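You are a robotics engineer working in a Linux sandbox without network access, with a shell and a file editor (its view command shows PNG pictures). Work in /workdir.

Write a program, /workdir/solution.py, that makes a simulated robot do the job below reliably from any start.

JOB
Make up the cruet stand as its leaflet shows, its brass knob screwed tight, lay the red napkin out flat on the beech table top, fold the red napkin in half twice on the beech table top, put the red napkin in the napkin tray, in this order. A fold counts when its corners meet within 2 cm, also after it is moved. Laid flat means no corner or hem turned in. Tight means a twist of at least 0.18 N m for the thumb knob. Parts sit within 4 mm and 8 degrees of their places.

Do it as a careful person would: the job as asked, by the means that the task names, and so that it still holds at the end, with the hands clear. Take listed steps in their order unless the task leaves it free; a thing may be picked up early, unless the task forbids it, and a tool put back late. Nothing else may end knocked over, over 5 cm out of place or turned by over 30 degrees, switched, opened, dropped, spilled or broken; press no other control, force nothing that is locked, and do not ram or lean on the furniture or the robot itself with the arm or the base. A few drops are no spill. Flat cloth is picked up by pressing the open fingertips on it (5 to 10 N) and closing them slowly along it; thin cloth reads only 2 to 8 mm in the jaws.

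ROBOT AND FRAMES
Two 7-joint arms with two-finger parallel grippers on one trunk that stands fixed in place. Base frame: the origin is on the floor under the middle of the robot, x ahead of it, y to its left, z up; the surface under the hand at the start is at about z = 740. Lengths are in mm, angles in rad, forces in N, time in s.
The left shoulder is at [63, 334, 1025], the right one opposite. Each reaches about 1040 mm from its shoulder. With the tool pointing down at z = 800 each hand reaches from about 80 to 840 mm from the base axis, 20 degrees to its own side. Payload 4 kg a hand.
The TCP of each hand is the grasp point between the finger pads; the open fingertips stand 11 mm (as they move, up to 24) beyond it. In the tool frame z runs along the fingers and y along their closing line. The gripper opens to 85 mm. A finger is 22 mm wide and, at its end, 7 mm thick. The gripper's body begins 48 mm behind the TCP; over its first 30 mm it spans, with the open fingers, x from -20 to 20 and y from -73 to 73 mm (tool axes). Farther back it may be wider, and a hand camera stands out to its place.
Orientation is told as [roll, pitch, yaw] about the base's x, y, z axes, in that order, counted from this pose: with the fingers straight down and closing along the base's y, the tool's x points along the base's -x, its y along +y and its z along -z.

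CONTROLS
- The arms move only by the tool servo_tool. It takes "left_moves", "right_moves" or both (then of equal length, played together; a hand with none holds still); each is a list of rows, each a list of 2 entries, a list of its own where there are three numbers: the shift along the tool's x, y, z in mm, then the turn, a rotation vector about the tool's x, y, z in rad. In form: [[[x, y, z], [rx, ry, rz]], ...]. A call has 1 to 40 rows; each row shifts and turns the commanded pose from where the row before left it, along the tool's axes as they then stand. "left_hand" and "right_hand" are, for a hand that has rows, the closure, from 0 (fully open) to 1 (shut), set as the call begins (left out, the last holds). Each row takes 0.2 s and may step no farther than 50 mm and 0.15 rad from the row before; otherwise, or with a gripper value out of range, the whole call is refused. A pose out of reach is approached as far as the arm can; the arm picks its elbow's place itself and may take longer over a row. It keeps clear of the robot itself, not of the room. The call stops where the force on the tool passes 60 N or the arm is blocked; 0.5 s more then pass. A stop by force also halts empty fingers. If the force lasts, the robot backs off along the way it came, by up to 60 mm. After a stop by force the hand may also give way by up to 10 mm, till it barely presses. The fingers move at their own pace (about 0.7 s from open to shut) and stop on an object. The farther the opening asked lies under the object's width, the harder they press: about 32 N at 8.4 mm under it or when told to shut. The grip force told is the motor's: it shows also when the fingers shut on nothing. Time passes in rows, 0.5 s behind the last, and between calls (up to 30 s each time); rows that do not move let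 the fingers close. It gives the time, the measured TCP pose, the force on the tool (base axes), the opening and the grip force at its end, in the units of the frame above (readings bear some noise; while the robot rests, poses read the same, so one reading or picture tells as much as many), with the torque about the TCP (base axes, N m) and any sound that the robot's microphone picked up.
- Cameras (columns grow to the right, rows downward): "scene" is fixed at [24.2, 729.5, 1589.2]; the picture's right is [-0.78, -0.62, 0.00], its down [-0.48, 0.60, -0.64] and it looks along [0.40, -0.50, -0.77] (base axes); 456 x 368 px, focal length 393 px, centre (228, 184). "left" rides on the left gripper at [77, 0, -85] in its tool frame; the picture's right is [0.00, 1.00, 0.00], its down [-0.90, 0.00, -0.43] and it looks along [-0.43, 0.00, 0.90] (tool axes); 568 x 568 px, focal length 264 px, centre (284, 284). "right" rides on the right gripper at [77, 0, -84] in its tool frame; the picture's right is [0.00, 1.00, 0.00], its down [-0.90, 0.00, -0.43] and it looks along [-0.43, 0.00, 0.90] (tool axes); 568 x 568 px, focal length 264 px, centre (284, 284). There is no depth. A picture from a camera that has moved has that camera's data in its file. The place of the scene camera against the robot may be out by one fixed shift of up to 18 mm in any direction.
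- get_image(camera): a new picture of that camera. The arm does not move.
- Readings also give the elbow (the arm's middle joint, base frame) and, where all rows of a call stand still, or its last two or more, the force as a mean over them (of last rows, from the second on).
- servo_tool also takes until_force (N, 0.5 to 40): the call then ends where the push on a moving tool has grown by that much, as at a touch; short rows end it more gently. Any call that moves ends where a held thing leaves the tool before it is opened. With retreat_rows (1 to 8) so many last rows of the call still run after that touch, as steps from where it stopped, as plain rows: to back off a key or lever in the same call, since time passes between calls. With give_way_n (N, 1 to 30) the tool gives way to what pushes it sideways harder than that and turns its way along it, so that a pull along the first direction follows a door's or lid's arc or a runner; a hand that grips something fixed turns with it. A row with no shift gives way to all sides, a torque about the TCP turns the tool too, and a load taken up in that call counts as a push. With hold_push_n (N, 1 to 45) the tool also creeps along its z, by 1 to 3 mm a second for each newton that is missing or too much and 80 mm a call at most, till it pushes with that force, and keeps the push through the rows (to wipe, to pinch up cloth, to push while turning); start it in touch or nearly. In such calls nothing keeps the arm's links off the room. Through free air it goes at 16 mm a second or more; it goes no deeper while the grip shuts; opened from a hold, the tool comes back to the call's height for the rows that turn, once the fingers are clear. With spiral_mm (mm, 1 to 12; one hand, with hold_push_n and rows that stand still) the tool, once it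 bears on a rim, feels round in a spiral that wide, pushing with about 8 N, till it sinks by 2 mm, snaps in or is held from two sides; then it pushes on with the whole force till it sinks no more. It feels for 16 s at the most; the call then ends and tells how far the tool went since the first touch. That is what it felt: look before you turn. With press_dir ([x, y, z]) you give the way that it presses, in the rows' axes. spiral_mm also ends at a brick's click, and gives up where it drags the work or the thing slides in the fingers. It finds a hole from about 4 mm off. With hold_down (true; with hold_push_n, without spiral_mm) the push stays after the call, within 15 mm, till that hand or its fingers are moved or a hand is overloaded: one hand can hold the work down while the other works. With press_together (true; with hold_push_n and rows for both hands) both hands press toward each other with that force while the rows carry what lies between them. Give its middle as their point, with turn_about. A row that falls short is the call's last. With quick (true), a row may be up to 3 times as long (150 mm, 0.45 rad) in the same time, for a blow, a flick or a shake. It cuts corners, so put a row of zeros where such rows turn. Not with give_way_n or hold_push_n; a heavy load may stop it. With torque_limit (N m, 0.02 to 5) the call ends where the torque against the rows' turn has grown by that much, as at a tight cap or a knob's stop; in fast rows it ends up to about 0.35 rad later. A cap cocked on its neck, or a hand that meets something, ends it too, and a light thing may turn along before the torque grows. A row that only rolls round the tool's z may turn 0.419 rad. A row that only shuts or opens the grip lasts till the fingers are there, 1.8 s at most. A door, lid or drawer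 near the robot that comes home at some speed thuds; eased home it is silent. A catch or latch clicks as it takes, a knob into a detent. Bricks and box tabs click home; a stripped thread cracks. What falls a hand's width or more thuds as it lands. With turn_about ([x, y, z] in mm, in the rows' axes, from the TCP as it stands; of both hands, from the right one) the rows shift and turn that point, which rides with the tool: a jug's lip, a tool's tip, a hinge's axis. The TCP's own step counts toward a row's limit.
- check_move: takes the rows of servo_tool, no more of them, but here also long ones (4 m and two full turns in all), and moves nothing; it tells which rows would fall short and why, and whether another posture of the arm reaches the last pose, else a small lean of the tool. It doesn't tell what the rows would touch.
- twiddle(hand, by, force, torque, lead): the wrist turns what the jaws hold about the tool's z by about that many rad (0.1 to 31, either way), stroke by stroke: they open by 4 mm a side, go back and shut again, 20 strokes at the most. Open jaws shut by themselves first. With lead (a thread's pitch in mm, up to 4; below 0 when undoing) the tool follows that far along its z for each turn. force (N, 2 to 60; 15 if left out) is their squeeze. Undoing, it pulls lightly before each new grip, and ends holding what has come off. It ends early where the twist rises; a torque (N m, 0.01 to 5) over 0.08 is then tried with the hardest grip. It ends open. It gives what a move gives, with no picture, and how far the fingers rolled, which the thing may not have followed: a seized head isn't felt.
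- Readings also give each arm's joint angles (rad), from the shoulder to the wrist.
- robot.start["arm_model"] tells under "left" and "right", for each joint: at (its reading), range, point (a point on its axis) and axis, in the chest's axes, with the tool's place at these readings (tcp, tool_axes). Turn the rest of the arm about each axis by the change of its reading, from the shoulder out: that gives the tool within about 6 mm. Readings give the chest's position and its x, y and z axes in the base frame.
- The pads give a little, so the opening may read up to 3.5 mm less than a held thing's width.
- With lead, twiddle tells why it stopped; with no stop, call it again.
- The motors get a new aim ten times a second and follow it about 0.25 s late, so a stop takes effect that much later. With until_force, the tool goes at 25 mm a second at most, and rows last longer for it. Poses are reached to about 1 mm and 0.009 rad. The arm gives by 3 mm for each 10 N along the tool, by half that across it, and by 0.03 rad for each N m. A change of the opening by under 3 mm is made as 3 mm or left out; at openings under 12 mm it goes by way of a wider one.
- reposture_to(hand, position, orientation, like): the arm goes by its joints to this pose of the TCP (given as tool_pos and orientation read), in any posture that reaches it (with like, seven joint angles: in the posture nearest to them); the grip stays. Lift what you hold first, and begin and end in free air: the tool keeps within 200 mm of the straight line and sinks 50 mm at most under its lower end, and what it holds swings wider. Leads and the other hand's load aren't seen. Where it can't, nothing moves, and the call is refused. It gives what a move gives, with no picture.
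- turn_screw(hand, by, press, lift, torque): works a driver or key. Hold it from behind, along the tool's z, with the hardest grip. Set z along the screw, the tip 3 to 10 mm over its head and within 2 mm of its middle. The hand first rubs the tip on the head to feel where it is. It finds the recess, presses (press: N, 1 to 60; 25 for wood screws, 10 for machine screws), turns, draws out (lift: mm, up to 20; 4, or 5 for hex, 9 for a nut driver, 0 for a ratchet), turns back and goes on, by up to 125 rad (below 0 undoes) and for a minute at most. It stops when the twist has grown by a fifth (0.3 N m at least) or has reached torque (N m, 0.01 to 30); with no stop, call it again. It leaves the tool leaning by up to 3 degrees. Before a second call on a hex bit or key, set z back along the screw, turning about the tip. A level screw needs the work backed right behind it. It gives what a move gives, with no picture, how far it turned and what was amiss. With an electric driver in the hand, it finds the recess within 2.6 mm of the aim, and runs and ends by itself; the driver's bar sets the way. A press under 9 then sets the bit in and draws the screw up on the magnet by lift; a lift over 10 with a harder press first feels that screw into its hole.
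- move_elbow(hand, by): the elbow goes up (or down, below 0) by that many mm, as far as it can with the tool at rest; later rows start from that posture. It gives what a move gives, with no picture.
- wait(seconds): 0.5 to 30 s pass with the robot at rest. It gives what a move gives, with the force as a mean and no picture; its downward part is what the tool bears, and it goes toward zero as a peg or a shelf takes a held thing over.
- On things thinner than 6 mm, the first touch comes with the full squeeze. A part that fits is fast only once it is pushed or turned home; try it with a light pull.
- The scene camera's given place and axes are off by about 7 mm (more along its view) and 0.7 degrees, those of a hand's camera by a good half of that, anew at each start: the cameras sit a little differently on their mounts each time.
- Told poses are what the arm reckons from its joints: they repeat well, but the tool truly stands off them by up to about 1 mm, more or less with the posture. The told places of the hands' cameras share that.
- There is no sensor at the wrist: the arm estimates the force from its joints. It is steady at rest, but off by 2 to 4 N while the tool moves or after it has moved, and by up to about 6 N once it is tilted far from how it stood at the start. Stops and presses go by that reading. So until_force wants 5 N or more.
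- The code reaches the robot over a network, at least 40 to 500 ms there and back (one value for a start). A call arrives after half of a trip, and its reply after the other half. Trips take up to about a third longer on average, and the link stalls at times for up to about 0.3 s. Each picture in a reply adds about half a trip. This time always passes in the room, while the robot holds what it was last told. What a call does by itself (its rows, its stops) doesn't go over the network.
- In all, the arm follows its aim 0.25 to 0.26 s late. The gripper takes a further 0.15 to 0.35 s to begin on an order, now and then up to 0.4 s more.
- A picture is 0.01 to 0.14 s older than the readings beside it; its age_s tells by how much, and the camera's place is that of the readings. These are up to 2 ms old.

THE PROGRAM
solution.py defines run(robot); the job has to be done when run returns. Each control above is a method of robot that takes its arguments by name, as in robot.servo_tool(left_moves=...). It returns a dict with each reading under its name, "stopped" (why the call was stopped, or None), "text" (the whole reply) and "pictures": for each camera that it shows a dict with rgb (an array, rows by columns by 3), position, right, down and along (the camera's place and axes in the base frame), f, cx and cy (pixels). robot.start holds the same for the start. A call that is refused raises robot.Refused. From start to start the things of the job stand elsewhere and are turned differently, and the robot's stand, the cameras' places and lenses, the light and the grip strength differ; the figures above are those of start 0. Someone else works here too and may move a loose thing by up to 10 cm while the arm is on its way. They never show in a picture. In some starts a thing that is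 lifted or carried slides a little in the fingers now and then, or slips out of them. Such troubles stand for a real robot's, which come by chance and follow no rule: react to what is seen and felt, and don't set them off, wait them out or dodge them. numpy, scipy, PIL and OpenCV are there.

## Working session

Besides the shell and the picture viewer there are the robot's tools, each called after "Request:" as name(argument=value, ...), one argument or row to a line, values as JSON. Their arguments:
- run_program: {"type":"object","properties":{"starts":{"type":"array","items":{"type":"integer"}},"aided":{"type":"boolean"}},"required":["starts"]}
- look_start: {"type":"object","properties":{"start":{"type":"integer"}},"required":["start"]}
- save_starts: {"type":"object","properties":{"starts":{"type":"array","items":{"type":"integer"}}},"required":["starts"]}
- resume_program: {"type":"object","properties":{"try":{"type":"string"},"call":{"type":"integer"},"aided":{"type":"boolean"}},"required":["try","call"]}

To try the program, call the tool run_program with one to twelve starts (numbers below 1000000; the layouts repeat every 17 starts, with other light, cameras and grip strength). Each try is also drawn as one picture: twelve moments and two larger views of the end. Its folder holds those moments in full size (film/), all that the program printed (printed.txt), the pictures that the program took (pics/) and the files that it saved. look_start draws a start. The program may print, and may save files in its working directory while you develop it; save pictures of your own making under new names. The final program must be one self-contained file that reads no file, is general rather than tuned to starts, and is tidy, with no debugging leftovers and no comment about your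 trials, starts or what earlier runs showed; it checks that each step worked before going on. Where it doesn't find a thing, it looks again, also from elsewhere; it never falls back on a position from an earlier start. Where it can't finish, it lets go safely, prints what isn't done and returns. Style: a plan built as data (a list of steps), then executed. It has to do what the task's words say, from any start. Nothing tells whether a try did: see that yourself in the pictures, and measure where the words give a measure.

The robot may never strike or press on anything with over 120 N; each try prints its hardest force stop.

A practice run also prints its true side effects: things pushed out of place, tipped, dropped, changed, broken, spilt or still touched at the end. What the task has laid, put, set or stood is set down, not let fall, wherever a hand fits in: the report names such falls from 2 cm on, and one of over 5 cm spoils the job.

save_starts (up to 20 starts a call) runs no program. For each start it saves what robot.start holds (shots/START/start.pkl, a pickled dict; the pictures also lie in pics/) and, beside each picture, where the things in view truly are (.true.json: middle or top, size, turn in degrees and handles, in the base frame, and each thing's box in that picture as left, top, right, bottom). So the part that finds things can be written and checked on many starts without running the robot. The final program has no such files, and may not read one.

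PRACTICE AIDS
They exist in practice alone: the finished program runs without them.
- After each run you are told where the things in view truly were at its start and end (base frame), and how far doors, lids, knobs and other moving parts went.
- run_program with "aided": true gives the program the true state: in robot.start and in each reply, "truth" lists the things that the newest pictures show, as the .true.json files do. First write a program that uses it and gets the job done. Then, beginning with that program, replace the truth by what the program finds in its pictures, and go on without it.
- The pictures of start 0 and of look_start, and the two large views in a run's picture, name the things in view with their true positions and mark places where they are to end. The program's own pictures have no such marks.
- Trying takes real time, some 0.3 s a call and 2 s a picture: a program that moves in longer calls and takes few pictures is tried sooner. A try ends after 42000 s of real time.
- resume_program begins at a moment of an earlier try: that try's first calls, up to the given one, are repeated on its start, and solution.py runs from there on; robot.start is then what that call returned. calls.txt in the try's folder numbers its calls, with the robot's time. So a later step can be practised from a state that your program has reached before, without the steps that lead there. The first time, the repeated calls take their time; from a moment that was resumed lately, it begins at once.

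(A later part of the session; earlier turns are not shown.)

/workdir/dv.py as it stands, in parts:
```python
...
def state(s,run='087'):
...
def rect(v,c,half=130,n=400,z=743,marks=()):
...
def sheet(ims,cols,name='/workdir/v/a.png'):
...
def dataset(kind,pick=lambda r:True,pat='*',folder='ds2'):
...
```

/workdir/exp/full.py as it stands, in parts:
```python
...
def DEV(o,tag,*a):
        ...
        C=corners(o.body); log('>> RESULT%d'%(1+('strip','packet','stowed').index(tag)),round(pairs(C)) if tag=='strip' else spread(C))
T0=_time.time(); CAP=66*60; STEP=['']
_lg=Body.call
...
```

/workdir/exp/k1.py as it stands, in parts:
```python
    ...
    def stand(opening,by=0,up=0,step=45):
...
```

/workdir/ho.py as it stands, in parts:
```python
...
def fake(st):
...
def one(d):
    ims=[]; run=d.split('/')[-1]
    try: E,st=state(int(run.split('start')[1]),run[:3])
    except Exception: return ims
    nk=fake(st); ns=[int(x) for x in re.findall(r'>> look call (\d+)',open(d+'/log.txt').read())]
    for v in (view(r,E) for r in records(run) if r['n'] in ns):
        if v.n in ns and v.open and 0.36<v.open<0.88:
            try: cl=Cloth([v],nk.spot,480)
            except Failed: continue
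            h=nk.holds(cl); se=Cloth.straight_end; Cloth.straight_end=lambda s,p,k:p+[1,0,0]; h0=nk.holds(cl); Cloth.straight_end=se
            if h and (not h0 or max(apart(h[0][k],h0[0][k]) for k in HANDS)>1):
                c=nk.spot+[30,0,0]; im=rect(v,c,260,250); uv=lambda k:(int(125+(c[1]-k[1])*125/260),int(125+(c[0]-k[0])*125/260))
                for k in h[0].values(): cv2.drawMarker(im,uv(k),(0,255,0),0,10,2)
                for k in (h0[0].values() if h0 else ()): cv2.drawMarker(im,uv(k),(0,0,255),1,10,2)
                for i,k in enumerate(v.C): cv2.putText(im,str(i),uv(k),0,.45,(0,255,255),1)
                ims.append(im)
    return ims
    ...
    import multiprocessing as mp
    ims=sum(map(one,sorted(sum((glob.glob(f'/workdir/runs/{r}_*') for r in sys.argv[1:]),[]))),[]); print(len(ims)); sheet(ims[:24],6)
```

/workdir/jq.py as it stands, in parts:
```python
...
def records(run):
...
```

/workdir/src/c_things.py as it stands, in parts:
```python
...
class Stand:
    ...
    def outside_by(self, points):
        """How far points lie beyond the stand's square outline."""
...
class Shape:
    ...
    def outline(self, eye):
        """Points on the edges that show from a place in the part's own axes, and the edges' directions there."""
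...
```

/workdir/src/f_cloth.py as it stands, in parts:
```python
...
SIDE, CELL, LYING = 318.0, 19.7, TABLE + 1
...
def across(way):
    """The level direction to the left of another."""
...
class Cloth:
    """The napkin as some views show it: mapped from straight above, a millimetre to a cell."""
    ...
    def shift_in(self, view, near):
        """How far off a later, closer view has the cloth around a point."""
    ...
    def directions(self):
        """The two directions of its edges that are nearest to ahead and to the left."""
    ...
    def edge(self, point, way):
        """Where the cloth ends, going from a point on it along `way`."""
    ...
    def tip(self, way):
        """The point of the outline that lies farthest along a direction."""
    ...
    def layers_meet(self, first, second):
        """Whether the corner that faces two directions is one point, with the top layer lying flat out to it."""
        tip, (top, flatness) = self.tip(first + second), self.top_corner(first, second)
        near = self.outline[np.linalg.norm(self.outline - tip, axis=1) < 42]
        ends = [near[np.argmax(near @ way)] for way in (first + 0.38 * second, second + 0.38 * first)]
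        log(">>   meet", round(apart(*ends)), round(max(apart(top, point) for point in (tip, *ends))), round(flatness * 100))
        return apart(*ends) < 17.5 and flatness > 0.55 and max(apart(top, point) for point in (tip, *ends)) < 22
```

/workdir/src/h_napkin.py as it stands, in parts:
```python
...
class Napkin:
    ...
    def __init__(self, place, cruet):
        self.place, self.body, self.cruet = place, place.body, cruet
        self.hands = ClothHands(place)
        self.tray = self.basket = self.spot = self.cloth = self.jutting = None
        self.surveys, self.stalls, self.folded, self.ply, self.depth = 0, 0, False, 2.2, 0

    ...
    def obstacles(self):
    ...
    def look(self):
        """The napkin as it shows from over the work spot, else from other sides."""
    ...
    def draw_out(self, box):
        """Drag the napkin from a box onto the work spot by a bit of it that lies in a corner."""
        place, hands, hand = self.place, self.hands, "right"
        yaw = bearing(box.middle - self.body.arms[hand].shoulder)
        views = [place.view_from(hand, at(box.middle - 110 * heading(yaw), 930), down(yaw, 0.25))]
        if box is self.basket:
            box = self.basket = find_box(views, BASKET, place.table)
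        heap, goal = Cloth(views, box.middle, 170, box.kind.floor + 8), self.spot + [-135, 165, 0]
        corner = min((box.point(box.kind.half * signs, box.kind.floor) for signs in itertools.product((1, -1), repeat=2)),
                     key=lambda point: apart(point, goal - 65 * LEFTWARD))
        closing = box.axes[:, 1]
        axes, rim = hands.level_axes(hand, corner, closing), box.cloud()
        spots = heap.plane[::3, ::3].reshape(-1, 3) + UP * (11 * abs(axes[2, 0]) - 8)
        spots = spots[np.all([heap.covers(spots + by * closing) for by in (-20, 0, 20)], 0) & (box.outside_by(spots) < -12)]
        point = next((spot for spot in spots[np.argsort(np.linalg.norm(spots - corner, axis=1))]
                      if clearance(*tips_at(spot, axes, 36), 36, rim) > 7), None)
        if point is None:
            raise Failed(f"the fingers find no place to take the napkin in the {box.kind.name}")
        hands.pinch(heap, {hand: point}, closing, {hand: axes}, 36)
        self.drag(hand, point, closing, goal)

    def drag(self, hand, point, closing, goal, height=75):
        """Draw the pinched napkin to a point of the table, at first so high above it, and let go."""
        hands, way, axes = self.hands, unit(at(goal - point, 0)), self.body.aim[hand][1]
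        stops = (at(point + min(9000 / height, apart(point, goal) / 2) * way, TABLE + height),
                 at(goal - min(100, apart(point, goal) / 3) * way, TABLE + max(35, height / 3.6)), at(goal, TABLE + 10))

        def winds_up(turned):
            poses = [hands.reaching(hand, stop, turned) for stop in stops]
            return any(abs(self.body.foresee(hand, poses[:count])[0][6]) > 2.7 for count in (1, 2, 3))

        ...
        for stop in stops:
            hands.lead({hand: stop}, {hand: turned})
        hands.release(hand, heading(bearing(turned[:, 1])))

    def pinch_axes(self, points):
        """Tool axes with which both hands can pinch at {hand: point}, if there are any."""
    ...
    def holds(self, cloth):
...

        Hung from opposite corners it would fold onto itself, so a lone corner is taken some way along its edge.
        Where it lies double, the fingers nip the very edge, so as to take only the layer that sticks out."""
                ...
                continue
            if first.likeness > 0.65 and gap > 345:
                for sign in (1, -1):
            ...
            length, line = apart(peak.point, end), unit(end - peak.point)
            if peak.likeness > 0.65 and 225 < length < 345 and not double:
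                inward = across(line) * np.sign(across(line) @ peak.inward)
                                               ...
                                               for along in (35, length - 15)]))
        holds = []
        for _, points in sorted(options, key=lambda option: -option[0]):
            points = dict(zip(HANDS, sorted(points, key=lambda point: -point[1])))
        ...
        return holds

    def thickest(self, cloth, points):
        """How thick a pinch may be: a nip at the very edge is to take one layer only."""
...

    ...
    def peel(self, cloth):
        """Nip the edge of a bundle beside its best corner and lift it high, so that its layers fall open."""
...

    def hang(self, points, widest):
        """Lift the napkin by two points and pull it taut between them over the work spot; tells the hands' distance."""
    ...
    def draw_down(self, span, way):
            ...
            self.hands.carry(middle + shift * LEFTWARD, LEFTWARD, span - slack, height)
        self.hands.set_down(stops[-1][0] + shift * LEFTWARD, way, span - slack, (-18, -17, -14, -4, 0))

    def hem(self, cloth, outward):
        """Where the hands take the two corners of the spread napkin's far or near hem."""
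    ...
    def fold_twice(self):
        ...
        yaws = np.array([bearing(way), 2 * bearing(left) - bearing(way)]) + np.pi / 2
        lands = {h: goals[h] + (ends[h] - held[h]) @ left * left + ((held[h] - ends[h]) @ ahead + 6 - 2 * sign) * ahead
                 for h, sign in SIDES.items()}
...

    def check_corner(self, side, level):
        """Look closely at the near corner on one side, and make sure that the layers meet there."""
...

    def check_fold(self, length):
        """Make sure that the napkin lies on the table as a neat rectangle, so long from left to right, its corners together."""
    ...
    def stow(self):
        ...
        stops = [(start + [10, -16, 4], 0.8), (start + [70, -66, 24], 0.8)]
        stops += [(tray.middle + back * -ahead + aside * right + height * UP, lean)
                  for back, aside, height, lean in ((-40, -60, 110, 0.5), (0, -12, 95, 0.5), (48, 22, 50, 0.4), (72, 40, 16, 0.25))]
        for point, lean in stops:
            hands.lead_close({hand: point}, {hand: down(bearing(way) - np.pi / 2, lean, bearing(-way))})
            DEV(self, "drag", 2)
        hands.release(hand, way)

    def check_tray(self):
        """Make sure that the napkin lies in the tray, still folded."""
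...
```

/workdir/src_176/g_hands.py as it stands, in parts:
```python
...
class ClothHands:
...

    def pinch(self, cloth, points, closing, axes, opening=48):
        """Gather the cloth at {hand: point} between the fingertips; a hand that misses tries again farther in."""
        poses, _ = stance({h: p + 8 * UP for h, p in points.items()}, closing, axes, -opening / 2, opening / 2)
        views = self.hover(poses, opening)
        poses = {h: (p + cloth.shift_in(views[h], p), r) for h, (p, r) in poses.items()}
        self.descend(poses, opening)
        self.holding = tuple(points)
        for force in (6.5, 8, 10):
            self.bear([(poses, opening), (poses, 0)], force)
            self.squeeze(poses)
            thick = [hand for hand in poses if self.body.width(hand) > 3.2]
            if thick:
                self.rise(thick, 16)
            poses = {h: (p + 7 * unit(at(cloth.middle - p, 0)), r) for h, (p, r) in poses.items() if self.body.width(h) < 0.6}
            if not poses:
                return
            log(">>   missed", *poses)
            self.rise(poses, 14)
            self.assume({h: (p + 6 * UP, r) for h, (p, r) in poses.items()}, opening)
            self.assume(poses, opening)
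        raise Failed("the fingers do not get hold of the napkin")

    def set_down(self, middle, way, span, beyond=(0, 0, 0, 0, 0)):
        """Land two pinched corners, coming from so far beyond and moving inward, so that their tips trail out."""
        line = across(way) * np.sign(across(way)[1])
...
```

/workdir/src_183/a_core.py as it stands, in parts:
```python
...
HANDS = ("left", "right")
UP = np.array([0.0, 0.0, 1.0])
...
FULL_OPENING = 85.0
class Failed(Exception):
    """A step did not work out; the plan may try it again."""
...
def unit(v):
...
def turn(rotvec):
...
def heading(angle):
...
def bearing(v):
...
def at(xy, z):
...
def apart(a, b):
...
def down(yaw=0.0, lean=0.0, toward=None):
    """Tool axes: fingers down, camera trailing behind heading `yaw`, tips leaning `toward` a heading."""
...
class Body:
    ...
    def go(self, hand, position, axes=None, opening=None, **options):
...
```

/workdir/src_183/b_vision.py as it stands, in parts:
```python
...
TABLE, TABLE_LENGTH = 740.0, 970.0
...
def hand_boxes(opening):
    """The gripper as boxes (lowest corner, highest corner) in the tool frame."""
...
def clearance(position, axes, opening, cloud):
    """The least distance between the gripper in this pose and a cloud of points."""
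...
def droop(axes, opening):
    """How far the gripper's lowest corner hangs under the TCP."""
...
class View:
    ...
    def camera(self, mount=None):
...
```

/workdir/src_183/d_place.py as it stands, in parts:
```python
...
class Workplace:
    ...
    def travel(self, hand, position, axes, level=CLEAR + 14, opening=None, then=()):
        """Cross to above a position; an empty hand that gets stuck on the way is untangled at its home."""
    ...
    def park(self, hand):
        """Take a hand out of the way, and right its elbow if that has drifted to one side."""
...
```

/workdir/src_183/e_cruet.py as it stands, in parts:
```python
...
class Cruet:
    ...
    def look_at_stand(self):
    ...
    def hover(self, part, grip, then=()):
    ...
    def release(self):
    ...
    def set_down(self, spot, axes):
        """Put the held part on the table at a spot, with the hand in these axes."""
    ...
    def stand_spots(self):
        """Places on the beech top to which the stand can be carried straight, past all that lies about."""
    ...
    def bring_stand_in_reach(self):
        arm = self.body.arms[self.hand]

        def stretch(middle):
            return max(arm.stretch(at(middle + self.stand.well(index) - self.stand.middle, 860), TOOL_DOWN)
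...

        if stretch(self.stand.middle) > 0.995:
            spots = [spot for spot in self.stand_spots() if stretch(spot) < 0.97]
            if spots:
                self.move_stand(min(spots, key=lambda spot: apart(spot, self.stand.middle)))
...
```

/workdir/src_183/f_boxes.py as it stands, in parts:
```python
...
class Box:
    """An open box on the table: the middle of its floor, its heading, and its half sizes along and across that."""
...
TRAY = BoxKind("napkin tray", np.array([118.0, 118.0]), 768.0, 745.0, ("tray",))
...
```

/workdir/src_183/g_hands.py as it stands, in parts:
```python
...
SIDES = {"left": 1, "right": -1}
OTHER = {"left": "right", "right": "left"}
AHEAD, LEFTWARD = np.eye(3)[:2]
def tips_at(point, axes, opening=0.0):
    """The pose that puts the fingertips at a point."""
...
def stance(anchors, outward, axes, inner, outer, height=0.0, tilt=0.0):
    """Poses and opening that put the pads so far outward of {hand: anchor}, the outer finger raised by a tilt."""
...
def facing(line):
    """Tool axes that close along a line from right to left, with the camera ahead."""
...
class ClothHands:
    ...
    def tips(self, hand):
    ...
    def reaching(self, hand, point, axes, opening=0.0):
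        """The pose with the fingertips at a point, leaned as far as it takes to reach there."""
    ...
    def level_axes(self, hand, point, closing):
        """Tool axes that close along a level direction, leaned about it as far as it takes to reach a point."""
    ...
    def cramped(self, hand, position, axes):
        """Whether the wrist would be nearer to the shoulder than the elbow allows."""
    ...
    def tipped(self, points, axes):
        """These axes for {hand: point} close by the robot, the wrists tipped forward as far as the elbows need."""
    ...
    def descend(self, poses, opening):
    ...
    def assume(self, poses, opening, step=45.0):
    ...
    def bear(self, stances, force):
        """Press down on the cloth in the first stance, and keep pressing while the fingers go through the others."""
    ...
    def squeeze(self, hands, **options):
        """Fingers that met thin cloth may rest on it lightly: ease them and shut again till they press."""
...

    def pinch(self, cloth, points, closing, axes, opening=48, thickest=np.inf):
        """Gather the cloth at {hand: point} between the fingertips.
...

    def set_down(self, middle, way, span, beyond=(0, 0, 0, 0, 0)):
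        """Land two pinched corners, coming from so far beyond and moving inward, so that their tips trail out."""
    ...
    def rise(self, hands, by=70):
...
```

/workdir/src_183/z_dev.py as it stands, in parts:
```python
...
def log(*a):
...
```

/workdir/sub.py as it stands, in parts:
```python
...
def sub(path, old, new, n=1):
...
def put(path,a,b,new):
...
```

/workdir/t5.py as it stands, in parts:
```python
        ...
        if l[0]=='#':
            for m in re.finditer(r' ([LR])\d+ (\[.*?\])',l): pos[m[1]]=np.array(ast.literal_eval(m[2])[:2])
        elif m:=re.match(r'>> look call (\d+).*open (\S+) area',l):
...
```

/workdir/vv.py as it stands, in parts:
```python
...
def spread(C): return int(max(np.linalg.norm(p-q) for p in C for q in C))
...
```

```bash
cd /workdir; cat > /tmp/e.py <<'E'
exec(open('/workdir/sub.py').read())
C='/workdir/src/e_cruet.py'; N='/workdir/src/h_napkin.py'; G='/workdir/src/g_hands.py'; F='/workdir/src/f_cloth.py'
sub(C,'''        if stretch(self.stand.middle) > 0.995:
            spots''','''        if stretch(self.stand.middle) > 0.995:
            self.look_at_stand()
            spots''')
sub(C,'''        arm = self.body.arms[self.hand]
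        spots = [spot for spot in self.stand_spots() if arm.stretch(at(spot, 930)''','''        arm = self.body.arms[self.hand]
        self.look_at_stand()
        spots = [spot for spot in self.stand_spots() if arm.stretch(at(spot, 930)''')
# pinch without thickness retries
put(G,'    def pinch(self, cloth','    def set_down(self, middle','''    def pinch(self, cloth, points, closing, axes, opening=48):
        """Gather the cloth at {hand: point} between the fingertips; a hand that misses tries again farther in."""
        poses, _ = stance({h: p + 8 * UP for h, p in points.items()}, closing, axes, -opening / 2, opening / 2)
        views, width = self.hover(poses, opening), self.body.width
        poses = {h: (p + cloth.shift_in(views[h], p), r) for h, (p, r) in poses.items()}
        self.descend(poses, opening)
        self.holding = tuple(points)
        for force in (6.5, 8, 9, 10):
            self.bear([(poses, opening), (poses, 0)], force)
            self.squeeze(poses)
            thick = [hand for hand in poses if width(hand) > 3.2]
            if thick:
                self.rise(thick, 16)
            poses = {h: (p + 7 * unit(at(cloth.middle - p, 0)), r) for h, (p, r) in poses.items() if width(h) < 0.6}
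            if not poses:
                return
            log(">>   missed", *((h, width(h)) for h in poses))
            opening = min(opening + 6, 48)
            self.rise(poses, 14)
            self.assume({h: (p + 6 * UP, r) for h, (p, r) in poses.items()}, opening)
            self.assume(poses, opening)
        raise Failed("the fingers do not get hold of the napkin")

''')
E
cat sub.py; python3 /tmp/e.py; grep -B12 -A14 -m1 '!! FAILED make room' runs/183_start180/log.txt | cut -c1-220 | head -16; grep -B8 -m1 '!! FAILED make room' runs/183_start183/log.txt | cut -c1-260
```

```text
import os as _o
def sub(path, old, new, n=1):
    path=_o.path.join('/workdir',path)
    s=open(path).read(); assert s.count(old)>=1,(path,old); open(path,'w').write(s.replace(old,new,n))

def between(path,a,b,new):
    path=_o.path.join('/workdir',path)
    s=open(path).read(); i=s.index(a); j=s.index(b,i) if b else len(s); open(path,'w').write(s[:i]+new+s[j:])

def put(path,a,b,new):
    s=open(path).read(); i=s.index(a); j=s.index(b,i) if b else len(s); open(path,'w').write(s[:i]+new+s[j:])
#303 981.3 servo L5 [617.2, 393.1, 949.3] [-0.0, -0.0, 0.01] q[1.2, -0.4, 1.3, -2.7] F[0, -1, 1] w85.3 g0.0  [1s] 
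#304   pic left [[682.0, -197.0, 759.0], [629.0, -376.0, 756.0], [782.0, -439.0, 757.0], [809.0, -262.0, 757.0]] 0.32
#305 983.9 servo L2 [607.3, 317.7, 949.4] [-0.0, -0.0, 0.0] q[1.3, -0.4, 1.3, -2.9] F[2, 0, 1] w85.3 g0.1  [2s] 
#306   pic left [[682.0, -197.0, 759.0], [629.0, -376.0, 756.0], [782.0, -439.0, 757.0], [809.0, -262.0, 757.0]] 0.32
   home salt shaker 3 0.6516516516516516 0.8951127850068984 [ 0.68249307 -0.1602846   1.54189747]
>> == put the salt shaker in its well: True call 306 real 16 min
== STEP make room on the beech top 306
#307 987.2 servo L1 [631.8, 317.5, 920.5] [-0.0, 0.0, -0.01] q[1.2, -0.4, 1.3, -2.8] F[0, -1, 0] w43.9 g0.0  [2s] 
#308 990.6 servo L3 [632.2, 317.1, 876.3] [-0.0, 0.0, -0.01] q[1.3, -0.5, 1.2, -2.8] F[0, 0, 1] w43.9 g0.0  [2s] 
#309 992.2 servo L1 [632.1, 317.5, 876.8] [0.0, 0.0, -0.0] q[1.3, -0.5, 1.2, -2.8] F[-1, 1, 1] w27.7 g24.0  [2s] 
#310 993.7 servo L3 [631.4, 317.3, 882.1] [-0.0, 0.0, -0.0] q[1.3, -0.5, 1.2, -2.8] F[-1, -1, -11] w27.4 g23.3  [3s] 
#311 995.8 servo L3 [633.4, 347.0, 903.8] [-0.0, -0.01, -0.0] q[1.3, -0.5, 1.2, -2.8] F[1, 0, 0] w0.0 g20.1 stopped in row 3 (left hand): the held thing left the tool; the commanded p [4s] 
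!! FAILED make room on the beech top 311 stopped in row 3 (left hand): the held thing left the tool; the commanded pose is now the measured one 
#312 997.3 servo L3 [632.8, 346.8, 899.3] [-0.0, -0.01, -0.0] q[1.3, -0.5, 1.2, -2.8] F[1, 0, 1] w0.0 g19.4  [2s] 
#313 998.9 servo L1 [633.3, 346.6, 899.5] [-0.0, -0.01, -0.0] q[1.3, -0.5, 1.2, -2.8] F[1, 0, 1] w44.3 g0.1  [2s] 
#314 1000.2 servo L2 [633.0, 347.0, 949.9] [-0.0, -0.01, -0.0] q[1.2, -0.4, 1.3, -2.8] F[1, 0, 1] w44.3 g0.1  [1s] 
   home salt shaker 3 0.559322033898305 0.26644660175351814 [ 1.12911179 -0.11104361  0.20857517]
>> == put the salt shaker in its well: True call 237 real 11 min
== STEP make room on the beech top 237
#238 631.8 servo L2 [669.5, 414.8, 921.3] [0.0, 0.0, 0.19] q[1.0, -0.4, 1.4, -2.9] F[-1, -1, 0] w44.0 g0.0  [2s] 
#239 634.3 servo L3 [669.3, 414.5, 877.5] [0.0, 0.0, 0.19] q[1.1, -0.4, 1.3, -2.9] F[-2, 0, 0] w44.0 g0.1  [2s] 
#240 635.6 servo L1 [669.3, 414.6, 877.6] [0.0, 0.0, 0.19] q[1.1, -0.4, 1.3, -2.9] F[-2, 0, 0] w27.7 g20.9  [2s] 
#241 637.0 servo L3 [668.3, 414.2, 883.0] [0.0, 0.01, 0.19] q[1.1, -0.4, 1.3, -2.9] F[-2, 0, -12] w27.7 g21.0  [2s] 
#242 639.9 servo L8 [672.3, 493.3, 903.0] [0.0, -0.01, 0.19] q[0.9, -0.4, 1.4, -2.8] F[-2, 0, 0] w0.0 g16.8 stopped in row 8 (left hand): the held thing left the tool; the commanded p [5s] 
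!! FAILED make room on the beech top 242 stopped in row 8 (left hand): the held thing left the tool; the commanded pose is now the measured one 
```

```bash
cd /workdir; cat > /tmp/e.py <<'E'
exec(open('/workdir/sub.py').read())
C='/workdir/src/e_cruet.py'; N='/workdir/src/h_napkin.py'; G='/workdir/src/g_hands.py'; F='/workdir/src/f_cloth.py'
sub(N,"self.cloth = self.jutting = None","self.cloth = self.jutting = self.laid_by = None")
sub(N,'''        """Drag the napkin from a box onto the work spot by a bit of it that lies in a corner."""
        place, hands, hand = self.place, self.hands, "right"
''','''        """Drag the napkin from a box onto the work spot by a corner of it; if it lies folded, by the top layer's."""
        place, hands, hand = self.place, self.hands, "right"
        place.park(hand)
''')
sub(N,'''        closing = box.axes[:, 1]
''','''        if box is self.tray:
            corner = heap.tip(-AHEAD - LEFTWARD) + [22, 35, 0]
        closing = box.axes[:, 1]
''')
put(N,'''        Hung from opposite corners it would fold onto itself''','''            if first.likeness > 0.65 and gap > 345:''','''        Hung from opposite corners it would fold onto itself, so a lone corner is taken some way along its edge."""
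        options, peaks = [], cloth.peaks()
        pairs = list(itertools.permutations(peaks, 2))
        ends = {id(first): first.point for first, second in pairs if apart(first.point, second.point) > 345}
        for first, second in pairs:
            gap, points = apart(first.point, second.point), [p.point + 36 * p.inward for p in (first, second)]
            line = unit(second.point - first.point)
            apex = id(second) in ends and min(apart(first.point, end) for end in ends.values()) > 195
            likely = first.likeness > 0.45 or cloth.area > 0.65 * SIDE ** 2 or apex
            if likely and 0.45 < first.inward @ line < 0.9 and 243 < gap < 345:
                inward = across(line) * np.sign(across(line) @ first.inward)
                options.append((1000 + 200 * (first.likeness + second.likeness) - abs(gap - SIDE) / 2,
                                [peak.point + along * line + 10 * inward for peak, along in ((first, 35), (second, -35))]))
                continue
''')
sub(N,"225 < length < 345 and not double:","225 < length < 345 and not self.lies_double(cloth):")
sub(N,'''        holds = []
        for _, points in sorted(options''','''        if self.laid_by and cloth.area < 0.7 * SIDE ** 2:
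            options = [option for option in options if spatial.distance.cdist(option[1], self.laid_by).min(1).max() > 65]
        holds = []
        for _, points in sorted(options''')
put(N,'    def thickest(self','    def hang(self','''    def lies_double(self, cloth):
        return cloth.area < SIDE ** 2 * (0.6 if self.stalls or self.folded else 0.5)

    def gather(self, cloth):
        """Drag the napkin onto the work spot with one hand, by the bit nearest to where that is to end.

        A folded one is drawn open by its top layer's corner, and a bundle is lifted so high that its layers fall apart."""
        goal, far, cloud = self.spot + [-135, 165, 0], self.spot + [150, -160, 0], self.obstacles()
        small = cloth.area < 0.33 * SIDE ** 2
        peaks = sorted(cloth.peaks(), key=lambda peak: apart(peak.point, goal) - 1000 * (apart(peak.point, goal) > 150))
        if small:
            peaks.sort(key=lambda peak: peak.point @ (AHEAD + LEFTWARD) if self.folded else -peak.likeness)
        for peak, depth in itertools.product(peaks, (32, 55, 80)):
            point = peak.point + depth * peak.inward
            hand = "left" if point[1] > self.spot[1] + 80 else "right"
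            closing = turn(UP * np.pi / 4) @ peak.inward if small else peak.inward
            axes = self.hands.level_axes(hand, point, closing)
            if point[0] > self.place.table.front + 16 and min(box.outside_by(point) for box in (self.tray, self.basket)) > 0 \\
                    and clearance(*tips_at(point, axes, 48), 48, cloud) > 6 and not self.hands.cramped(hand, *tips_at(point, axes)):
                self.place.park(OTHER[hand])
                self.hands.pinch(cloth, {hand: point}, closing, {hand: axes}, 36 if small else 48)
                if small and not self.folded:
                    return self.drag(hand, far, closing, goal, 410)
                return self.drag(hand, point, closing, goal if apart(point, goal) > 150 else self.spot + [100, -100, 0])
        raise Failed("the fingers find no place to take the napkin")

    def take(self, cloth, points):
        """Pinch the napkin with both hands, closing along the line between them; a narrow pinch takes just the top layer."""
        hands, line = self.hands, unit(points["left"] - points["right"])
        hands.pinch(cloth, points, line, {h: hands.reaching(h, points[h], facing(line), 48)[1] for h in HANDS},
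                    36 if self.lies_double(cloth) else 48)
        DEV(self, "pinched", 2)

''')
sub(N,'''(-18, -17, -14, -4, 0))
''','''(-18, -17, -14, -4, 0))
        self.laid_by = [at(self.hands.tips(hand), LYING) for hand in HANDS]
''')
E
python3 /tmp/e.py; grep -n -A32 'def lay_flat' src/h_napkin.py; grep -E '>> look|flaws|taut' runs/183_start175/log.txt | sed -n 10,45p | cut -c1-190
```

```text
222:    def lay_flat(self):
223-        """Hang the napkin up and lay it down till it is spread, with no corner turned in."""
224-        for _ in range(14):
225-            before, cloth = self.cloth, self.look()
226-            self.stalls = self.stalls + 1 if before and abs(cloth.area - before.area) < 0.06 * SIDE ** 2 else 0
227-            spread, holds, ahead = cloth.area / SIDE ** 2, self.holds(cloth), cloth.directions()[0]
228-            flaws = cloth.flaws(0.55) if spread > 0.88 else []
229-            ways = sorted((-ahead, ahead), key=lambda way: sum(way @ flaw > 0 for flaw in flaws)) if spread > 0.88 else ()
230-            holds = [hem for hem in (self.hem(cloth, way) for way in ways) if self.pinch_axes(hem)][:1 + (self.stalls > 3)] or holds
231-            points = holds[self.stalls // 2 % len(holds)] if holds else None
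232-            DEV(self, "look", 1, cloth, points)
233-            log(">>   flaws", len(flaws), [round(p.likeness * 100) for p in cloth.peaks()])
234-            if spread > 0.915 and not flaws:
235-                return
236-            boxes = [box for box in (self.basket, self.tray) if np.mean(box.outside_by(cloth.outline) < 10) > 0.6]
237-            if boxes:
238-                self.draw_out(boxes[0])
239-            elif spread < 0.28 and (self.folded or self.stalls % 3 == 2):
240-                self.peel(cloth)
241-            elif points:
242-                way = AHEAD * np.sign(across(points["left"] - points["right"]) @ (cloth.middle - points["left"]))
243-                self.take(cloth, points)
244-                self.draw_down(self.hang(points, 380), AHEAD if flaws and self.stalls else way)
245-            else:
246-                self.gather(cloth)
247-            self.folded = self.folded and bool(boxes)
248-        raise Failed("the napkin would not lie flat")
249-
250-    # ---- folding
251-
252-    def corners_ahead(self, expected, way, line, within):
253-        """The corners that the hands are to fold onto, as their own cameras show them."""
254-        seen = {h: Cloth([self.place.look(h).unmasked()], expected[h], 140).tip(1.3 * way + sign * line) + way
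>>   flaws 0 [84, 86, 0, 29]
>>   taut229
>> look call 477 t 1086.1 open 0.94 area 0.906 [[309, 236, 741], [346, -55, 752], [642, -67, 741], [618, 246, 743]]
>>   flaws 1 [52, 78, 84, 87]
>>   taut229
>> look call 516 t 1157.6 open 0.97 area 0.93 [[335, 268, 741], [331, -30, 752], [636, -69, 741], [638, 248, 743]]
>>   flaws 1 [53, 86, 82, 86]
>>   taut228
>> look call 555 t 1226.6 open 0.98 area 0.942 [[326, 262, 741], [332, -37, 752], [637, -66, 741], [636, 251, 743]]
>>   flaws 1 [52, 84, 81, 86]
>>   taut229
>> look call 591 t 1293.3 open 0.98 area 0.941 [[324, 256, 741], [330, -41, 752], [638, -68, 741], [634, 246, 743]]
>>   flaws 1 [53, 81, 80, 85]
>>   taut229
>> look call 628 t 1361.2 open 0.98 area 0.947 [[322, 257, 741], [328, -41, 752], [635, -69, 741], [635, 247, 743]]
>>   flaws 1 [53, 85, 82, 85]
>>   taut229
>> look call 667 t 1432.1 open 0.99 area 0.94 [[326, 259, 741], [329, -38, 752], [637, -67, 741], [638, 245, 743]]
>>   flaws 1 [52, 85, 81, 87]
>>   taut228
>> look call 704 t 1501.2 open 0.99 area 0.947 [[328, 262, 741], [330, -37, 752], [637, -67, 741], [640, 248, 743]]
>>   flaws 1 [53, 85, 81, 85]
>>   taut228
>> look call 744 t 1571.3 open 0.87 area 0.841 [[612, 247, 741], [614, -62, 753], [384, -79, 741], [387, 239, 741]]
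>>   flaws 0 [87, 44, 23, 85]
>>   taut228
>> look call 782 t 1639.8 open 1.0 area 0.949 [[637, 261, 741], [632, -50, 741], [321, -68, 741], [320, 249, 741]]
>>   flaws 0 [85, 72, 83, 86]
>>   taut229  #802 [[511, 254, 796], [511, -51, 810], [468, -33, 1054], [470, 204, 1055]] tips [([479, 204, 1072], 2.0), ([480, -25, 1070], 2.0)]
>> look call 959 t 1930.3 open 0.28 area 0.226 order 2103 [377, -394, 749] [[6, -4, 1], [-14, 8, 4], [1, -3, 4]] SPREAD 23 23
>>   flaws 0 [83, 17, 39, 44]
>> look call 992 t 1997.5 open 0.27 area 0.24 order 0321 [303, -105, 741] [[15, -16, 0], [26, -37, 3], [32, -43, 9]] SPREAD 54 53
>>   flaws 0 [10, 0, 36, 41, 32]
>> look call 1022 t 2066.0 open 0.26 area 0.23 21 [384, 128, 741] [-14, 22, 5] 03 [278, 142, 726] [55, -40, 16]
>>   flaws 0 [19, 5, 0, 21, 0, 22, 4, 0]
>> look call 1045 t 2112.1 open 0.29 area 0.265 [[487, -69, 741], [502, 78, 783], [441, 43, 752], [455, -7, 741]]
```

```bash
cd /workdir; cat > /tmp/e.py <<'E'
exec(open('/workdir/sub.py').read())
C='/workdir/src/e_cruet.py'; N='/workdir/src/h_napkin.py'; G='/workdir/src/g_hands.py'; F='/workdir/src/f_cloth.py'
sub(N,"if self.pinch_axes(hem)][:1 + (self.stalls > 3)] or holds","if self.pinch_axes(hem)] or holds")
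sub(N,"holds[self.stalls // 2 % len(holds)]","holds[self.stalls // 3 % len(holds)]")
sub(N,'''            elif spread < 0.28 and (self.folded or self.stalls % 3 == 2):
                self.peel(cloth)
            elif points:
''','''            elif points and not (self.folded and spread < 0.3):
''')
sub(N,"small = cloth.area < 0.33 * SIDE ** 2","small = cloth.area < 0.3 * SIDE ** 2")
sub(N,'''        hands.release(hand, heading(bearing(turned[:, 1])))
''','''        hands.release(hand, heading(bearing(turned[:, 1])))
        self.laid_by = None
''')
sub(N,"+ 6 - 2 * sign) * ahead","+ 9 - 2 * sign) * ahead")
sub(F,"apart(*ends) < 17.5","apart(*ends) < 16.5")
E
python3 /tmp/e.py; for s in 164 175 176 185; do awk '/== STEP put the napkin in the tray/{f=1} f{print} /== STEP check the napkin in the tray/{if(f)exit}' runs/183_start$s/log.txt | tail -13 | cut -c1-150; done; grep -n -A22 '^def clearance' src/*.py | cut -d- -f3- | cut -c1-170; grep -n -B1 -A12 '^HAND_\|^def droop' src/c_things.py | cut -c1-170 | head -30
```

```text
>>   behind 0.0
#863   pic right [[218.0, 177.0, 794.0], [219.0, 176.0, 794.0], [224.0, 174.0, 795.0], [226.0, 175.0, 793.0]] 0.25
>>   lifted   #863 order 3012 [226, 175, 793] [[-8, 2, 1], [-7, 1, 1], [-2, -1, 2]] SPREAD 8 8 tips [([480, 420, 1069], 85.2), ([230, 189, 781], 2.8)]
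#864 1568.0 servo R1 [238.3, 155.2, 800.4] [-0.8, 0.0, 2.99] q[2.3, 0.2, -0.7, -1.3] F[0, 1, 1] w2.8 g35.0  [3s] 
#865 1569.6 servo R5 [298.9, 104.8, 820.8] [-0.8, 0.0, 2.99] q[2.3, 0.5, -0.6, -1.4] F[-1, 0, 0] w2.8 g35.4  [7s] 
#866 1575.3 servo R21 [452.1, -267.0, 875.6] [-0.49, -0.0, 2.99] q[2.0, 2.5, -0.8, -2.6] F[0, -2, 0] w2.8 g34.6  [27s] 
#867 1576.7 servo R4 [411.8, -314.9, 861.5] [-0.5, -0.0, 2.99] q[2.1, 2.5, -0.8, -2.4] F[0, 0, 0] w2.8 g34.4  [7s] 
#868 1578.0 servo R4 [364.7, -347.2, 817.6] [-0.4, -0.0, 2.99] q[2.3, 2.5, -0.6, -2.3] F[-1, 0, 0] w2.8 g35.0  [7s] 
#869 1579.2 servo R3 [341.3, -361.9, 785.6] [-0.25, 0.0, 2.99] q[2.4, 2.5, -0.4, -2.3] F[0, 0, 4] w3.2 g34.9  [6s] 
#870 1580.8 servo R3 [340.1, -376.3, 789.3] [-0.24, 0.0, 2.99] q[2.3, 2.6, -0.4, -2.3] F[-1, -1, 1] w36.0 g0.0  [8s] 
#871 1581.8 servo R2 [341.1, -377.0, 860.8] [-0.25, 0.0, 2.99] q[2.3, 2.7, -0.7, -2.5] F[-2, 0, 0] w36.0 g0.0  [4s] 
>> == put the napkin in the tray: True call 871 real 52 min
== STEP check the napkin in the tray 871
>>   behind 0.0
#930   pic right [[256.0, 131.0, 800.0], [277.0, 128.0, 798.0], [267.0, 133.0, 795.0], [271.0, 127.0, 801.0]] 0.25
>>   lifted   #930 order 2103 [267, 133, 795] [[10, -5, 3], [-11, -2, 5], [4, -6, 6]] SPREAD 21 21 tips [([481, 422, 1069], 84.8), ([283, 150, 781], 2
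#931 1874.6 servo R1 [292.8, 115.9, 800.2] [-0.8, -0.0, 3.04] q[2.3, -2.5, 0.7, 1.6] F[0, -2, 1] w2.8 g34.2  [3s] 
#932 1876.3 servo R5 [352.1, 66.1, 820.8] [-0.8, -0.0, 3.04] q[2.3, -2.1, 0.7, 1.4] F[-2, -1, 0] w2.8 g34.3  [6s] 
#933 1881.0 servo R19 [504.2, -267.1, 873.0] [-0.51, -0.01, 3.04] q[1.8, -0.8, 1.0, 0.7] F[0, 0, 0] w2.8 g34.0  [17s] 
#934 1882.5 servo R4 [463.0, -315.1, 861.8] [-0.5, 0.0, 3.04] q[2.0, -0.8, 1.0, 0.8] F[-1, 1, 2] w2.8 g34.1  [6s] 
#935 1884.0 servo R4 [415.2, -346.9, 817.3] [-0.4, 0.0, 3.04] q[2.1, -0.8, 0.8, 1.0] F[0, -1, 1] w2.8 g34.1  [6s] 
#936 1885.3 servo R3 [391.7, -360.9, 785.2] [-0.25, 0.01, 3.04] q[2.2, -0.8, 0.6, 1.0] F[-2, 0, 1] w2.8 g34.1  [5s] 
#937 1886.6 servo R3 [391.7, -374.8, 789.0] [-0.25, 0.01, 3.04] q[2.2, -0.8, 0.6, 1.0] F[-1, 0, 0] w36.0 g0.1  [4s] 
#938 1887.7 servo R2 [392.0, -375.0, 860.0] [-0.25, 0.01, 3.04] q[2.1, -0.6, 0.8, 0.8] F[-1, 0, 2] w36.0 g0.1  [2s] 
>> == put the napkin in the tray: True call 938 real 57 min
== STEP check the napkin in the tray 938
>>   behind 0.0
#623   pic right [[269.0, 135.0, 795.0], [279.0, 128.0, 799.0], [284.0, 130.0, 795.0], [292.0, 129.0, 795.0]] 0.25
>>   lifted   #623 order 0231 [269, 135, 795] [[15, -5, 0], [23, -6, 0], [10, -7, 4]] SPREAD 23 23 tips [([480, 420, 1068], 85.1), ([280, 149, 781], 2
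#624 1194.2 servo R1 [288.5, 116.5, 801.1] [-0.8, 0.0, 3.04] q[2.3, -2.5, 0.7, 1.6] F[-3, -1, 1] w2.8 g35.8  [3s] 
#625 1195.8 servo R5 [348.5, 66.2, 821.3] [-0.8, 0.0, 3.04] q[2.3, -2.2, 0.7, 1.4] F[0, -2, 1] w2.8 g35.6  [6s] 
#626 1200.6 servo R21 [499.5, -316.5, 875.3] [-0.5, 0.0, 3.04] q[1.8, -0.8, 1.1, 0.8] F[-2, 0, 2] w2.8 g36.6  [17s] 
#627 1202.0 servo R4 [459.1, -364.5, 860.4] [-0.5, 0.0, 3.04] q[1.9, -0.7, 1.0, 0.9] F[-2, -1, 1] w2.8 g35.8  [6s] 
#628 1203.4 servo R4 [411.0, -396.6, 816.5] [-0.4, 0.0, 3.04] q[2.1, -0.7, 0.9, 1.0] F[0, -2, 3] w2.8 g35.6  [7s] 
#629 1204.6 servo R3 [388.1, -410.4, 785.2] [-0.26, 0.0, 3.04] q[2.2, -0.8, 0.6, 1.1] F[-1, -1, 5] w2.8 g35.9  [6s] 
#630 1205.5 servo R2 [385.7, -423.9, 787.8] [-0.25, 0.0, 3.04] q[2.1, -0.7, 0.7, 1.1] F[-2, -1, 1] w36.1 g0.0  [3s] 
#631 1206.5 servo R2 [383.8, -423.9, 857.1] [-0.25, 0.0, 3.04] q[2.1, -0.6, 0.8, 0.9] F[-1, -4, 0] w36.1 g0.0  [2s] 
>> == put the napkin in the tray: True call 631 real 30 min
== STEP check the napkin in the tray 631
>>   behind 0.0
#530   pic right [[270.0, 135.0, 797.0], [269.0, 140.0, 793.0], [273.0, 137.0, 794.0], [277.0, 138.0, 795.0]] 0.25
>>   lifted   #530 order 1230 [269, 140, 793] [[4, -3, 1], [8, -2, 2], [1, -5, 4]] SPREAD 8 8 tips [([480, 420, 1069], 84.8), ([282, 153, 782], 3.2)]
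#531 1158.2 servo R1 [289.9, 120.1, 800.9] [-0.81, -0.01, 3.04] q[2.3, -2.4, 0.8, 1.4] F[0, 4, 2] w3.2 g30.7  [4s] 
#532 1160.0 servo R5 [350.1, 69.3, 821.3] [-0.81, -0.0, 3.04] q[2.3, -2.1, 0.8, 1.3] F[-1, 1, 2] w3.2 g30.5  [6s] 
#533 1164.1 servo R17 [500.8, -222.2, 873.4] [-0.51, -0.0, 3.04] q[1.9, -0.9, 1.0, 0.7] F[0, 3, 1] w3.2 g30.5  [16s] 
#534 1165.7 servo R4 [460.8, -270.5, 861.6] [-0.5, -0.0, 3.05] q[2.0, -0.9, 1.0, 0.9] F[0, 2, 2] w3.2 g30.5  [7s] 
#535 1167.2 servo R4 [414.1, -303.4, 817.7] [-0.4, 0.0, 3.04] q[2.2, -1.0, 0.8, 1.0] F[-1, 3, 2] w3.2 g30.7  [6s] 
#536 1168.6 servo R3 [390.5, -317.8, 786.1] [-0.25, 0.0, 3.04] q[2.3, -1.0, 0.7, 1.1] F[-1, 2, 6] w3.2 g31.0  [6s] 
#537 1170.0 servo R3 [389.5, -332.2, 789.9] [-0.25, 0.0, 3.04] q[2.2, -1.0, 0.7, 1.1] F[-2, 3, -1] w36.5 g0.1  [5s] 
#538 1171.1 servo R2 [390.0, -333.8, 860.7] [-0.25, 0.0, 3.04] q[2.2, -0.7, 0.8, 0.8] F[-2, 2, 2] w36.5 g0.0  [3s] 
>> == put the napkin in the tray: True call 538 real 29 min
== STEP check the napkin in the tray 538
src/b_vision.py:58:def clearance(position, axes, opening, cloud):
    """The least distance between the gripper in this pose and a cloud of points."""
    boxes, local = hand_boxes(opening), (cloud - position) @ axes
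    gaps = np.maximum(np.maximum(boxes[:, :1] - local, local - boxes[:, 1:]), 0)
    return float(np.linalg.norm(gaps, axis=2).min())


def droop(axes, opening):
    """How far the gripper's lowest corner hangs under the TCP."""
    return float(-(hand_boxes(opening) * axes[2]).min(1).sum(1).min())


class Eye:
    """What has been learnt about a hand camera: how it sits on its mount and how it renders beech."""

    def __init__(self):
        self.mount = np.zeros(6)
        self.beech = None


class View:
    """One picture from a hand camera."""
```

```bash
cd /workdir; cat > /tmp/c.py <<'E'
exec(open('/workdir/vv.py').read())
print(hand_boxes(36).round().tolist())
b=Box(TRAY,[0,0],0); cl=b.cloud(); cl=np.vstack([cl,cl*[.96,.96,1]])
for lean in (0.25,0.5,0.65,0.8):
  for aside in (34,40):
    way=heading(-np.pi/2-0.15); ax=down(bearing(way)-np.pi/2,lean,bearing(-way)); tips=b.middle+[-72,-aside,13]
    p=tips+14*way+18*abs(ax[2,1])*UP
    print(lean,aside,[ (round(clearance(*tips_at(p+by*(way-0.4*UP),ax,36),36,cl)), round(tips_at(p+by*(way-0.4*UP),ax,36)[0][2]-droop(ax,36)-745)) for by in (0,12,18)])
E
timeout 100 python3 /tmp/c.py
```

```text
[[[-11.0, 18.0, 14.0], [11.0, 26.0, 22.0]], [[-11.0, 18.0, -8.0], [11.0, 30.0, 14.0]], [[-14.0, 18.0, -26.0], [14.0, 40.0, -8.0]], [[-11.0, -26.0, 14.0], [11.0, -18.0, 22.0]], [[-11.0, -30.0, -8.0], [11.0, -18.0, 14.0]], [[-14.0, -40.0, -26.0], [14.0, -18.0, -8.0]], [[-20.0, -53.0, -48.0], [20.0, -18.0, -26.0]], [[-20.0, 18.0, -48.0], [20.0, 53.0, -26.0]], [[-20.0, -67.0, -78.0], [20.0, 67.0, -48.0]], [[-44.0, -67.0, -110.0], [44.0, 67.0, -78.0]], [[-48.0, -48.0, -300.0], [48.0, 48.0, -110.0]], [[40.0, -26.0, -125.0], [100.0, 26.0, -70.0]]]
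0.25 34 [(22, 11), (11, 6), (6, 4)]
0.25 40 [(18, 11), (9, 6), (6, 4)]
0.5 34 [(15, 9), (3, 5), (0, 2)]
0.5 40 [(10, 9), (1, 5), (0, 2)]
0.65 34 [(7, 8), (0, 4), (0, 1)]
0.65 40 [(7, 8), (0, 4), (0, 1)]
0.8 34 [(0, 8), (0, 3), (0, 0)]
0.8 40 [(1, 8), (0, 3), (0, 0)]
```

```bash
cd /workdir; cat > /tmp/e.py <<'E'
exec(open('/workdir/sub.py').read())
N='/workdir/src/h_napkin.py'
sub(N,'''        stops += [(tray.middle + back * -ahead + aside * right + height * UP, lean)
                  for back, aside, height, lean in ((-40, -60, 110, 0.5), (0, -12, 95, 0.5), (48, 22, 50, 0.4), (72, 40, 16, 0.25))]
''','''        stops += [(tray.middle + back * -ahead + aside * right + height * UP, 0.53)
                  for back, aside, height in ((-40, -60, 110), (0, -18, 92), (44, 10, 46), (62, 25, 22), (72, 37, 14))]
''')
sub(N,'''        hands.release(hand, way)

    def check_tray''','''        DEV(self, "low")
        hands.release(hand, way, 7)

    def check_tray''')
E
python3 /tmp/e.py; cat > v6.py <<'E'
exec(open('/workdir/vv.py').read())
L=[]
def log(*a): L.append(a[1:])
R=[]
for kind,over,z in (('c_packet','packet',745),('c_tray_top','stowed',750)):
    V=list(dataset(kind)); O=list(dataset(over))
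    for a,b in zip(V[::2],V[1::2]):
        o=max((o for o in O if o.run==a.run and o.n<a.n),key=lambda o:o.n); big=Cloth([o],a.C.mean(0),330,z); ah,le=big.directions(); s=SIDES[a.cam]
        k=big.tip(s*le-ah)
        try: A,B=[Cloth([v],k,110,z,600) for v in (a,b)]
        except Failed: continue
        ok=A.layers_meet(-ah,s*le); m=L[-1]; ok2=B.layers_meet(-ah,s*le)
        base=a.camera()[0]-b.camera()[0]; H=a.camera()[0][2]-z; w=unit(base)
        def ext(c):
            near=c.outline[np.linalg.norm(c.outline-A.tip(s*le-ah),axis=1)<30]; return (near@unit(w-0.5*ah)).max()/(unit(w-0.5*ah)@w)
        R.append((int(a.C[:,2].max()-z+4),round((ext(B)-ext(A))*H/np.linalg.norm(base)),'sp',spread(a.C),spread(a.C*[1,1,0]),*m,'' if ok else 'REJ','/',*L[-1],'' if ok2 else 'REJ'))
print(base,H)
R.sort(key=lambda r:r[:2]); print('\n'.join(' '.join(map(str,r)) for r in R))
E
timeout 400 python3 v6.py | paste - - 
```

```text
[ -0.60069101 109.89979332   0.30105124] 147.6649385124805	0 -1 sp 13 13 0 10 98  / 2 20 80 
1 1 sp 16 16 0 6 99  / 1 12 3 REJ	2 1 sp 10 10 1 3 98  / 5 31 82 REJ
3 -1 sp 17 17 10 21 99  / 7 34 57 REJ	3 0 sp 9 9 1 7 94  / 0 21 36 REJ
5 0 sp 13 13 13 20 97  / 13 30 20 REJ	5 0 sp 9 8 5 3 99  / 7 29 76 REJ
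5 0 sp 15 15 17 11 98 REJ / 17 11 85 REJ	5 0 sp 28 28 22 20 98 REJ / 23 25 26 REJ
6 -1 sp 26 26 19 19 99 REJ / 21 14 20 REJ	6 1 sp 18 18 1 17 100  / 6 9 68 
7 -1 sp 11 11 11 14 98  / 12 21 64 	9 -1 sp 31 30 25 37 96 REJ / 20 40 55 REJ
9 -1 sp 12 8 8 10 98  / 10 25 65 REJ	12 -1 sp 16 15 2 18 99  / 9 19 65 
12 -1 sp 17 17 14 12 99  / 16 29 43 REJ	12 0 sp 25 24 24 17 99 REJ / 28 31 64 REJ
12 0 sp 13 6 1 9 97  / 0 29 70 REJ	12 0 sp 17 16 9 8 99  / 11 30 27 REJ
12 0 sp 18 18 14 14 99  / 4 12 50 REJ	13 0 sp 19 15 13 12 98  / 12 10 45 REJ
15 -1 sp 17 10 9 9 65  / 13 13 90 	17 0 sp 20 19 1 5 35 REJ / 1 5 92 
19 -2 sp 23 15 21 23 97 REJ / 17 27 35 REJ	
```

```bash
cd /workdir; cat > /tmp/e.py <<'E'
exec(open('/workdir/sub.py').read())
N='/workdir/src/h_napkin.py'
put(N,'    def check_corner(self','    def check_fold(self','''    def close_up(self, corner, level, asides):
        """A corner as the right hand sees it from low down, from the first of these sideways shifts that leaves it room."""
        hands, cloud, poses = self.hands, self.obstacles(), []
        for aside in asides:
            point = at(corner + [-10, aside, 0], TABLE + 66)
            poses.append(hands.reaching("right", point, hands.tipped({"right": point}, {"right": down(np.pi)})["right"], FULL_OPENING))
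        position, axes = max(poses, key=lambda pose: min(clearance(*pose, FULL_OPENING, cloud), 8))
        self.place.travel("right", position, axes, opening=FULL_OPENING)
        self.body.go("right", position, axes)
        view = self.place.look("right")
        hands.rise(["right"], 110)
        return Cloth([view], corner, 110, level, 600)

    def check_corner(self, side, level):
        """Make sure that the layers meet at the near corner on one side, and that no tip stands up there."""
        ahead, left = self.cloth.directions()
        corner = self.cloth.tip(side * left - ahead)
        above = self.close_up(corner, level, -side * np.array([0, 25, 50, 75]))
        if not above.layers_meet(-ahead, side * left):
            raise Failed("the corners of the napkin do not meet")
        if above.stands_up(self.close_up(corner, level, [-side * 120]), -ahead, side * left):
            raise Failed("a corner of the napkin stands up")

''')
open('/workdir/src/f_cloth.py','a').write('''
    def stands_up(self, slanting, first, second):
        """Whether the corner that faces two directions is raised, so that a slanting view has it farther out along the second."""
        tip, way = self.tip(first + second), second + 0.5 * first
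        reaches = [(cloth.outline[np.linalg.norm(cloth.outline - tip, axis=1) < 32] @ way).max() for cloth in (self, slanting)]
        log(">>   meet up", round(reaches[1] - reaches[0]))
        return reaches[1] - reaches[0] > 11
''')
E
python3 /tmp/e.py; sed -i 's/CAP=66\*60/CAP=74*60/' exp/full.py; cat > /tmp/h.py <<'E'
exec(open('/workdir/ho.py').read().split('def one')[0])
ims=[]
for run in ('183_start171','183_start186','183_start185','183_start164'):
    d='/workdir/runs/'+run; E,st=state(int(run.split('start')[1]),run[:3]); nk=fake(st); L={}; pos={}; laid=None
    import ast
    for l in open(d+'/log.txt'):
        if l[0]=='#':
            for m in re.finditer(r' ([LR])\d+ (\[.*?\])',l): pos[m[1]]=at(ast.literal_eval(m[2]),LYING)
        elif l.startswith('>>   unpinched') or l.startswith('>>   laid'): laid=[pos['L']+[0,26,0],pos['R']-[0,26,0]]
        elif m:=re.match(r'>> look call (\d+)',l): L[int(m[1])]=laid; laid=None
    for v in (view(r,E) for r in records(run) if r['n'] in L):
        if L[v.n] and 0.3<v.open<0.7:
            cl=Cloth([v],nk.spot,480); nk.laid_by=L[v.n]; h=nk.holds(cl)
            c=nk.spot+[30,0,0]; im=rect(v,c,260,220); uv=lambda k:(int(110+(c[1]-k[1])*110/260),int(110+(c[0]-k[0])*110/260))
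            for k in (h[0].values() if h else ()): cv2.drawMarker(im,uv(k),(0,255,0),0,10,2)
            for i,k in enumerate(v.C): cv2.putText(im,str(i),uv(k),0,.45,(0,255,255),1)
            ims.append(im)
print(len(ims)); sheet(ims[:28],7)
E
timeout 400 python3 /tmp/h.py
```

```text
25
```

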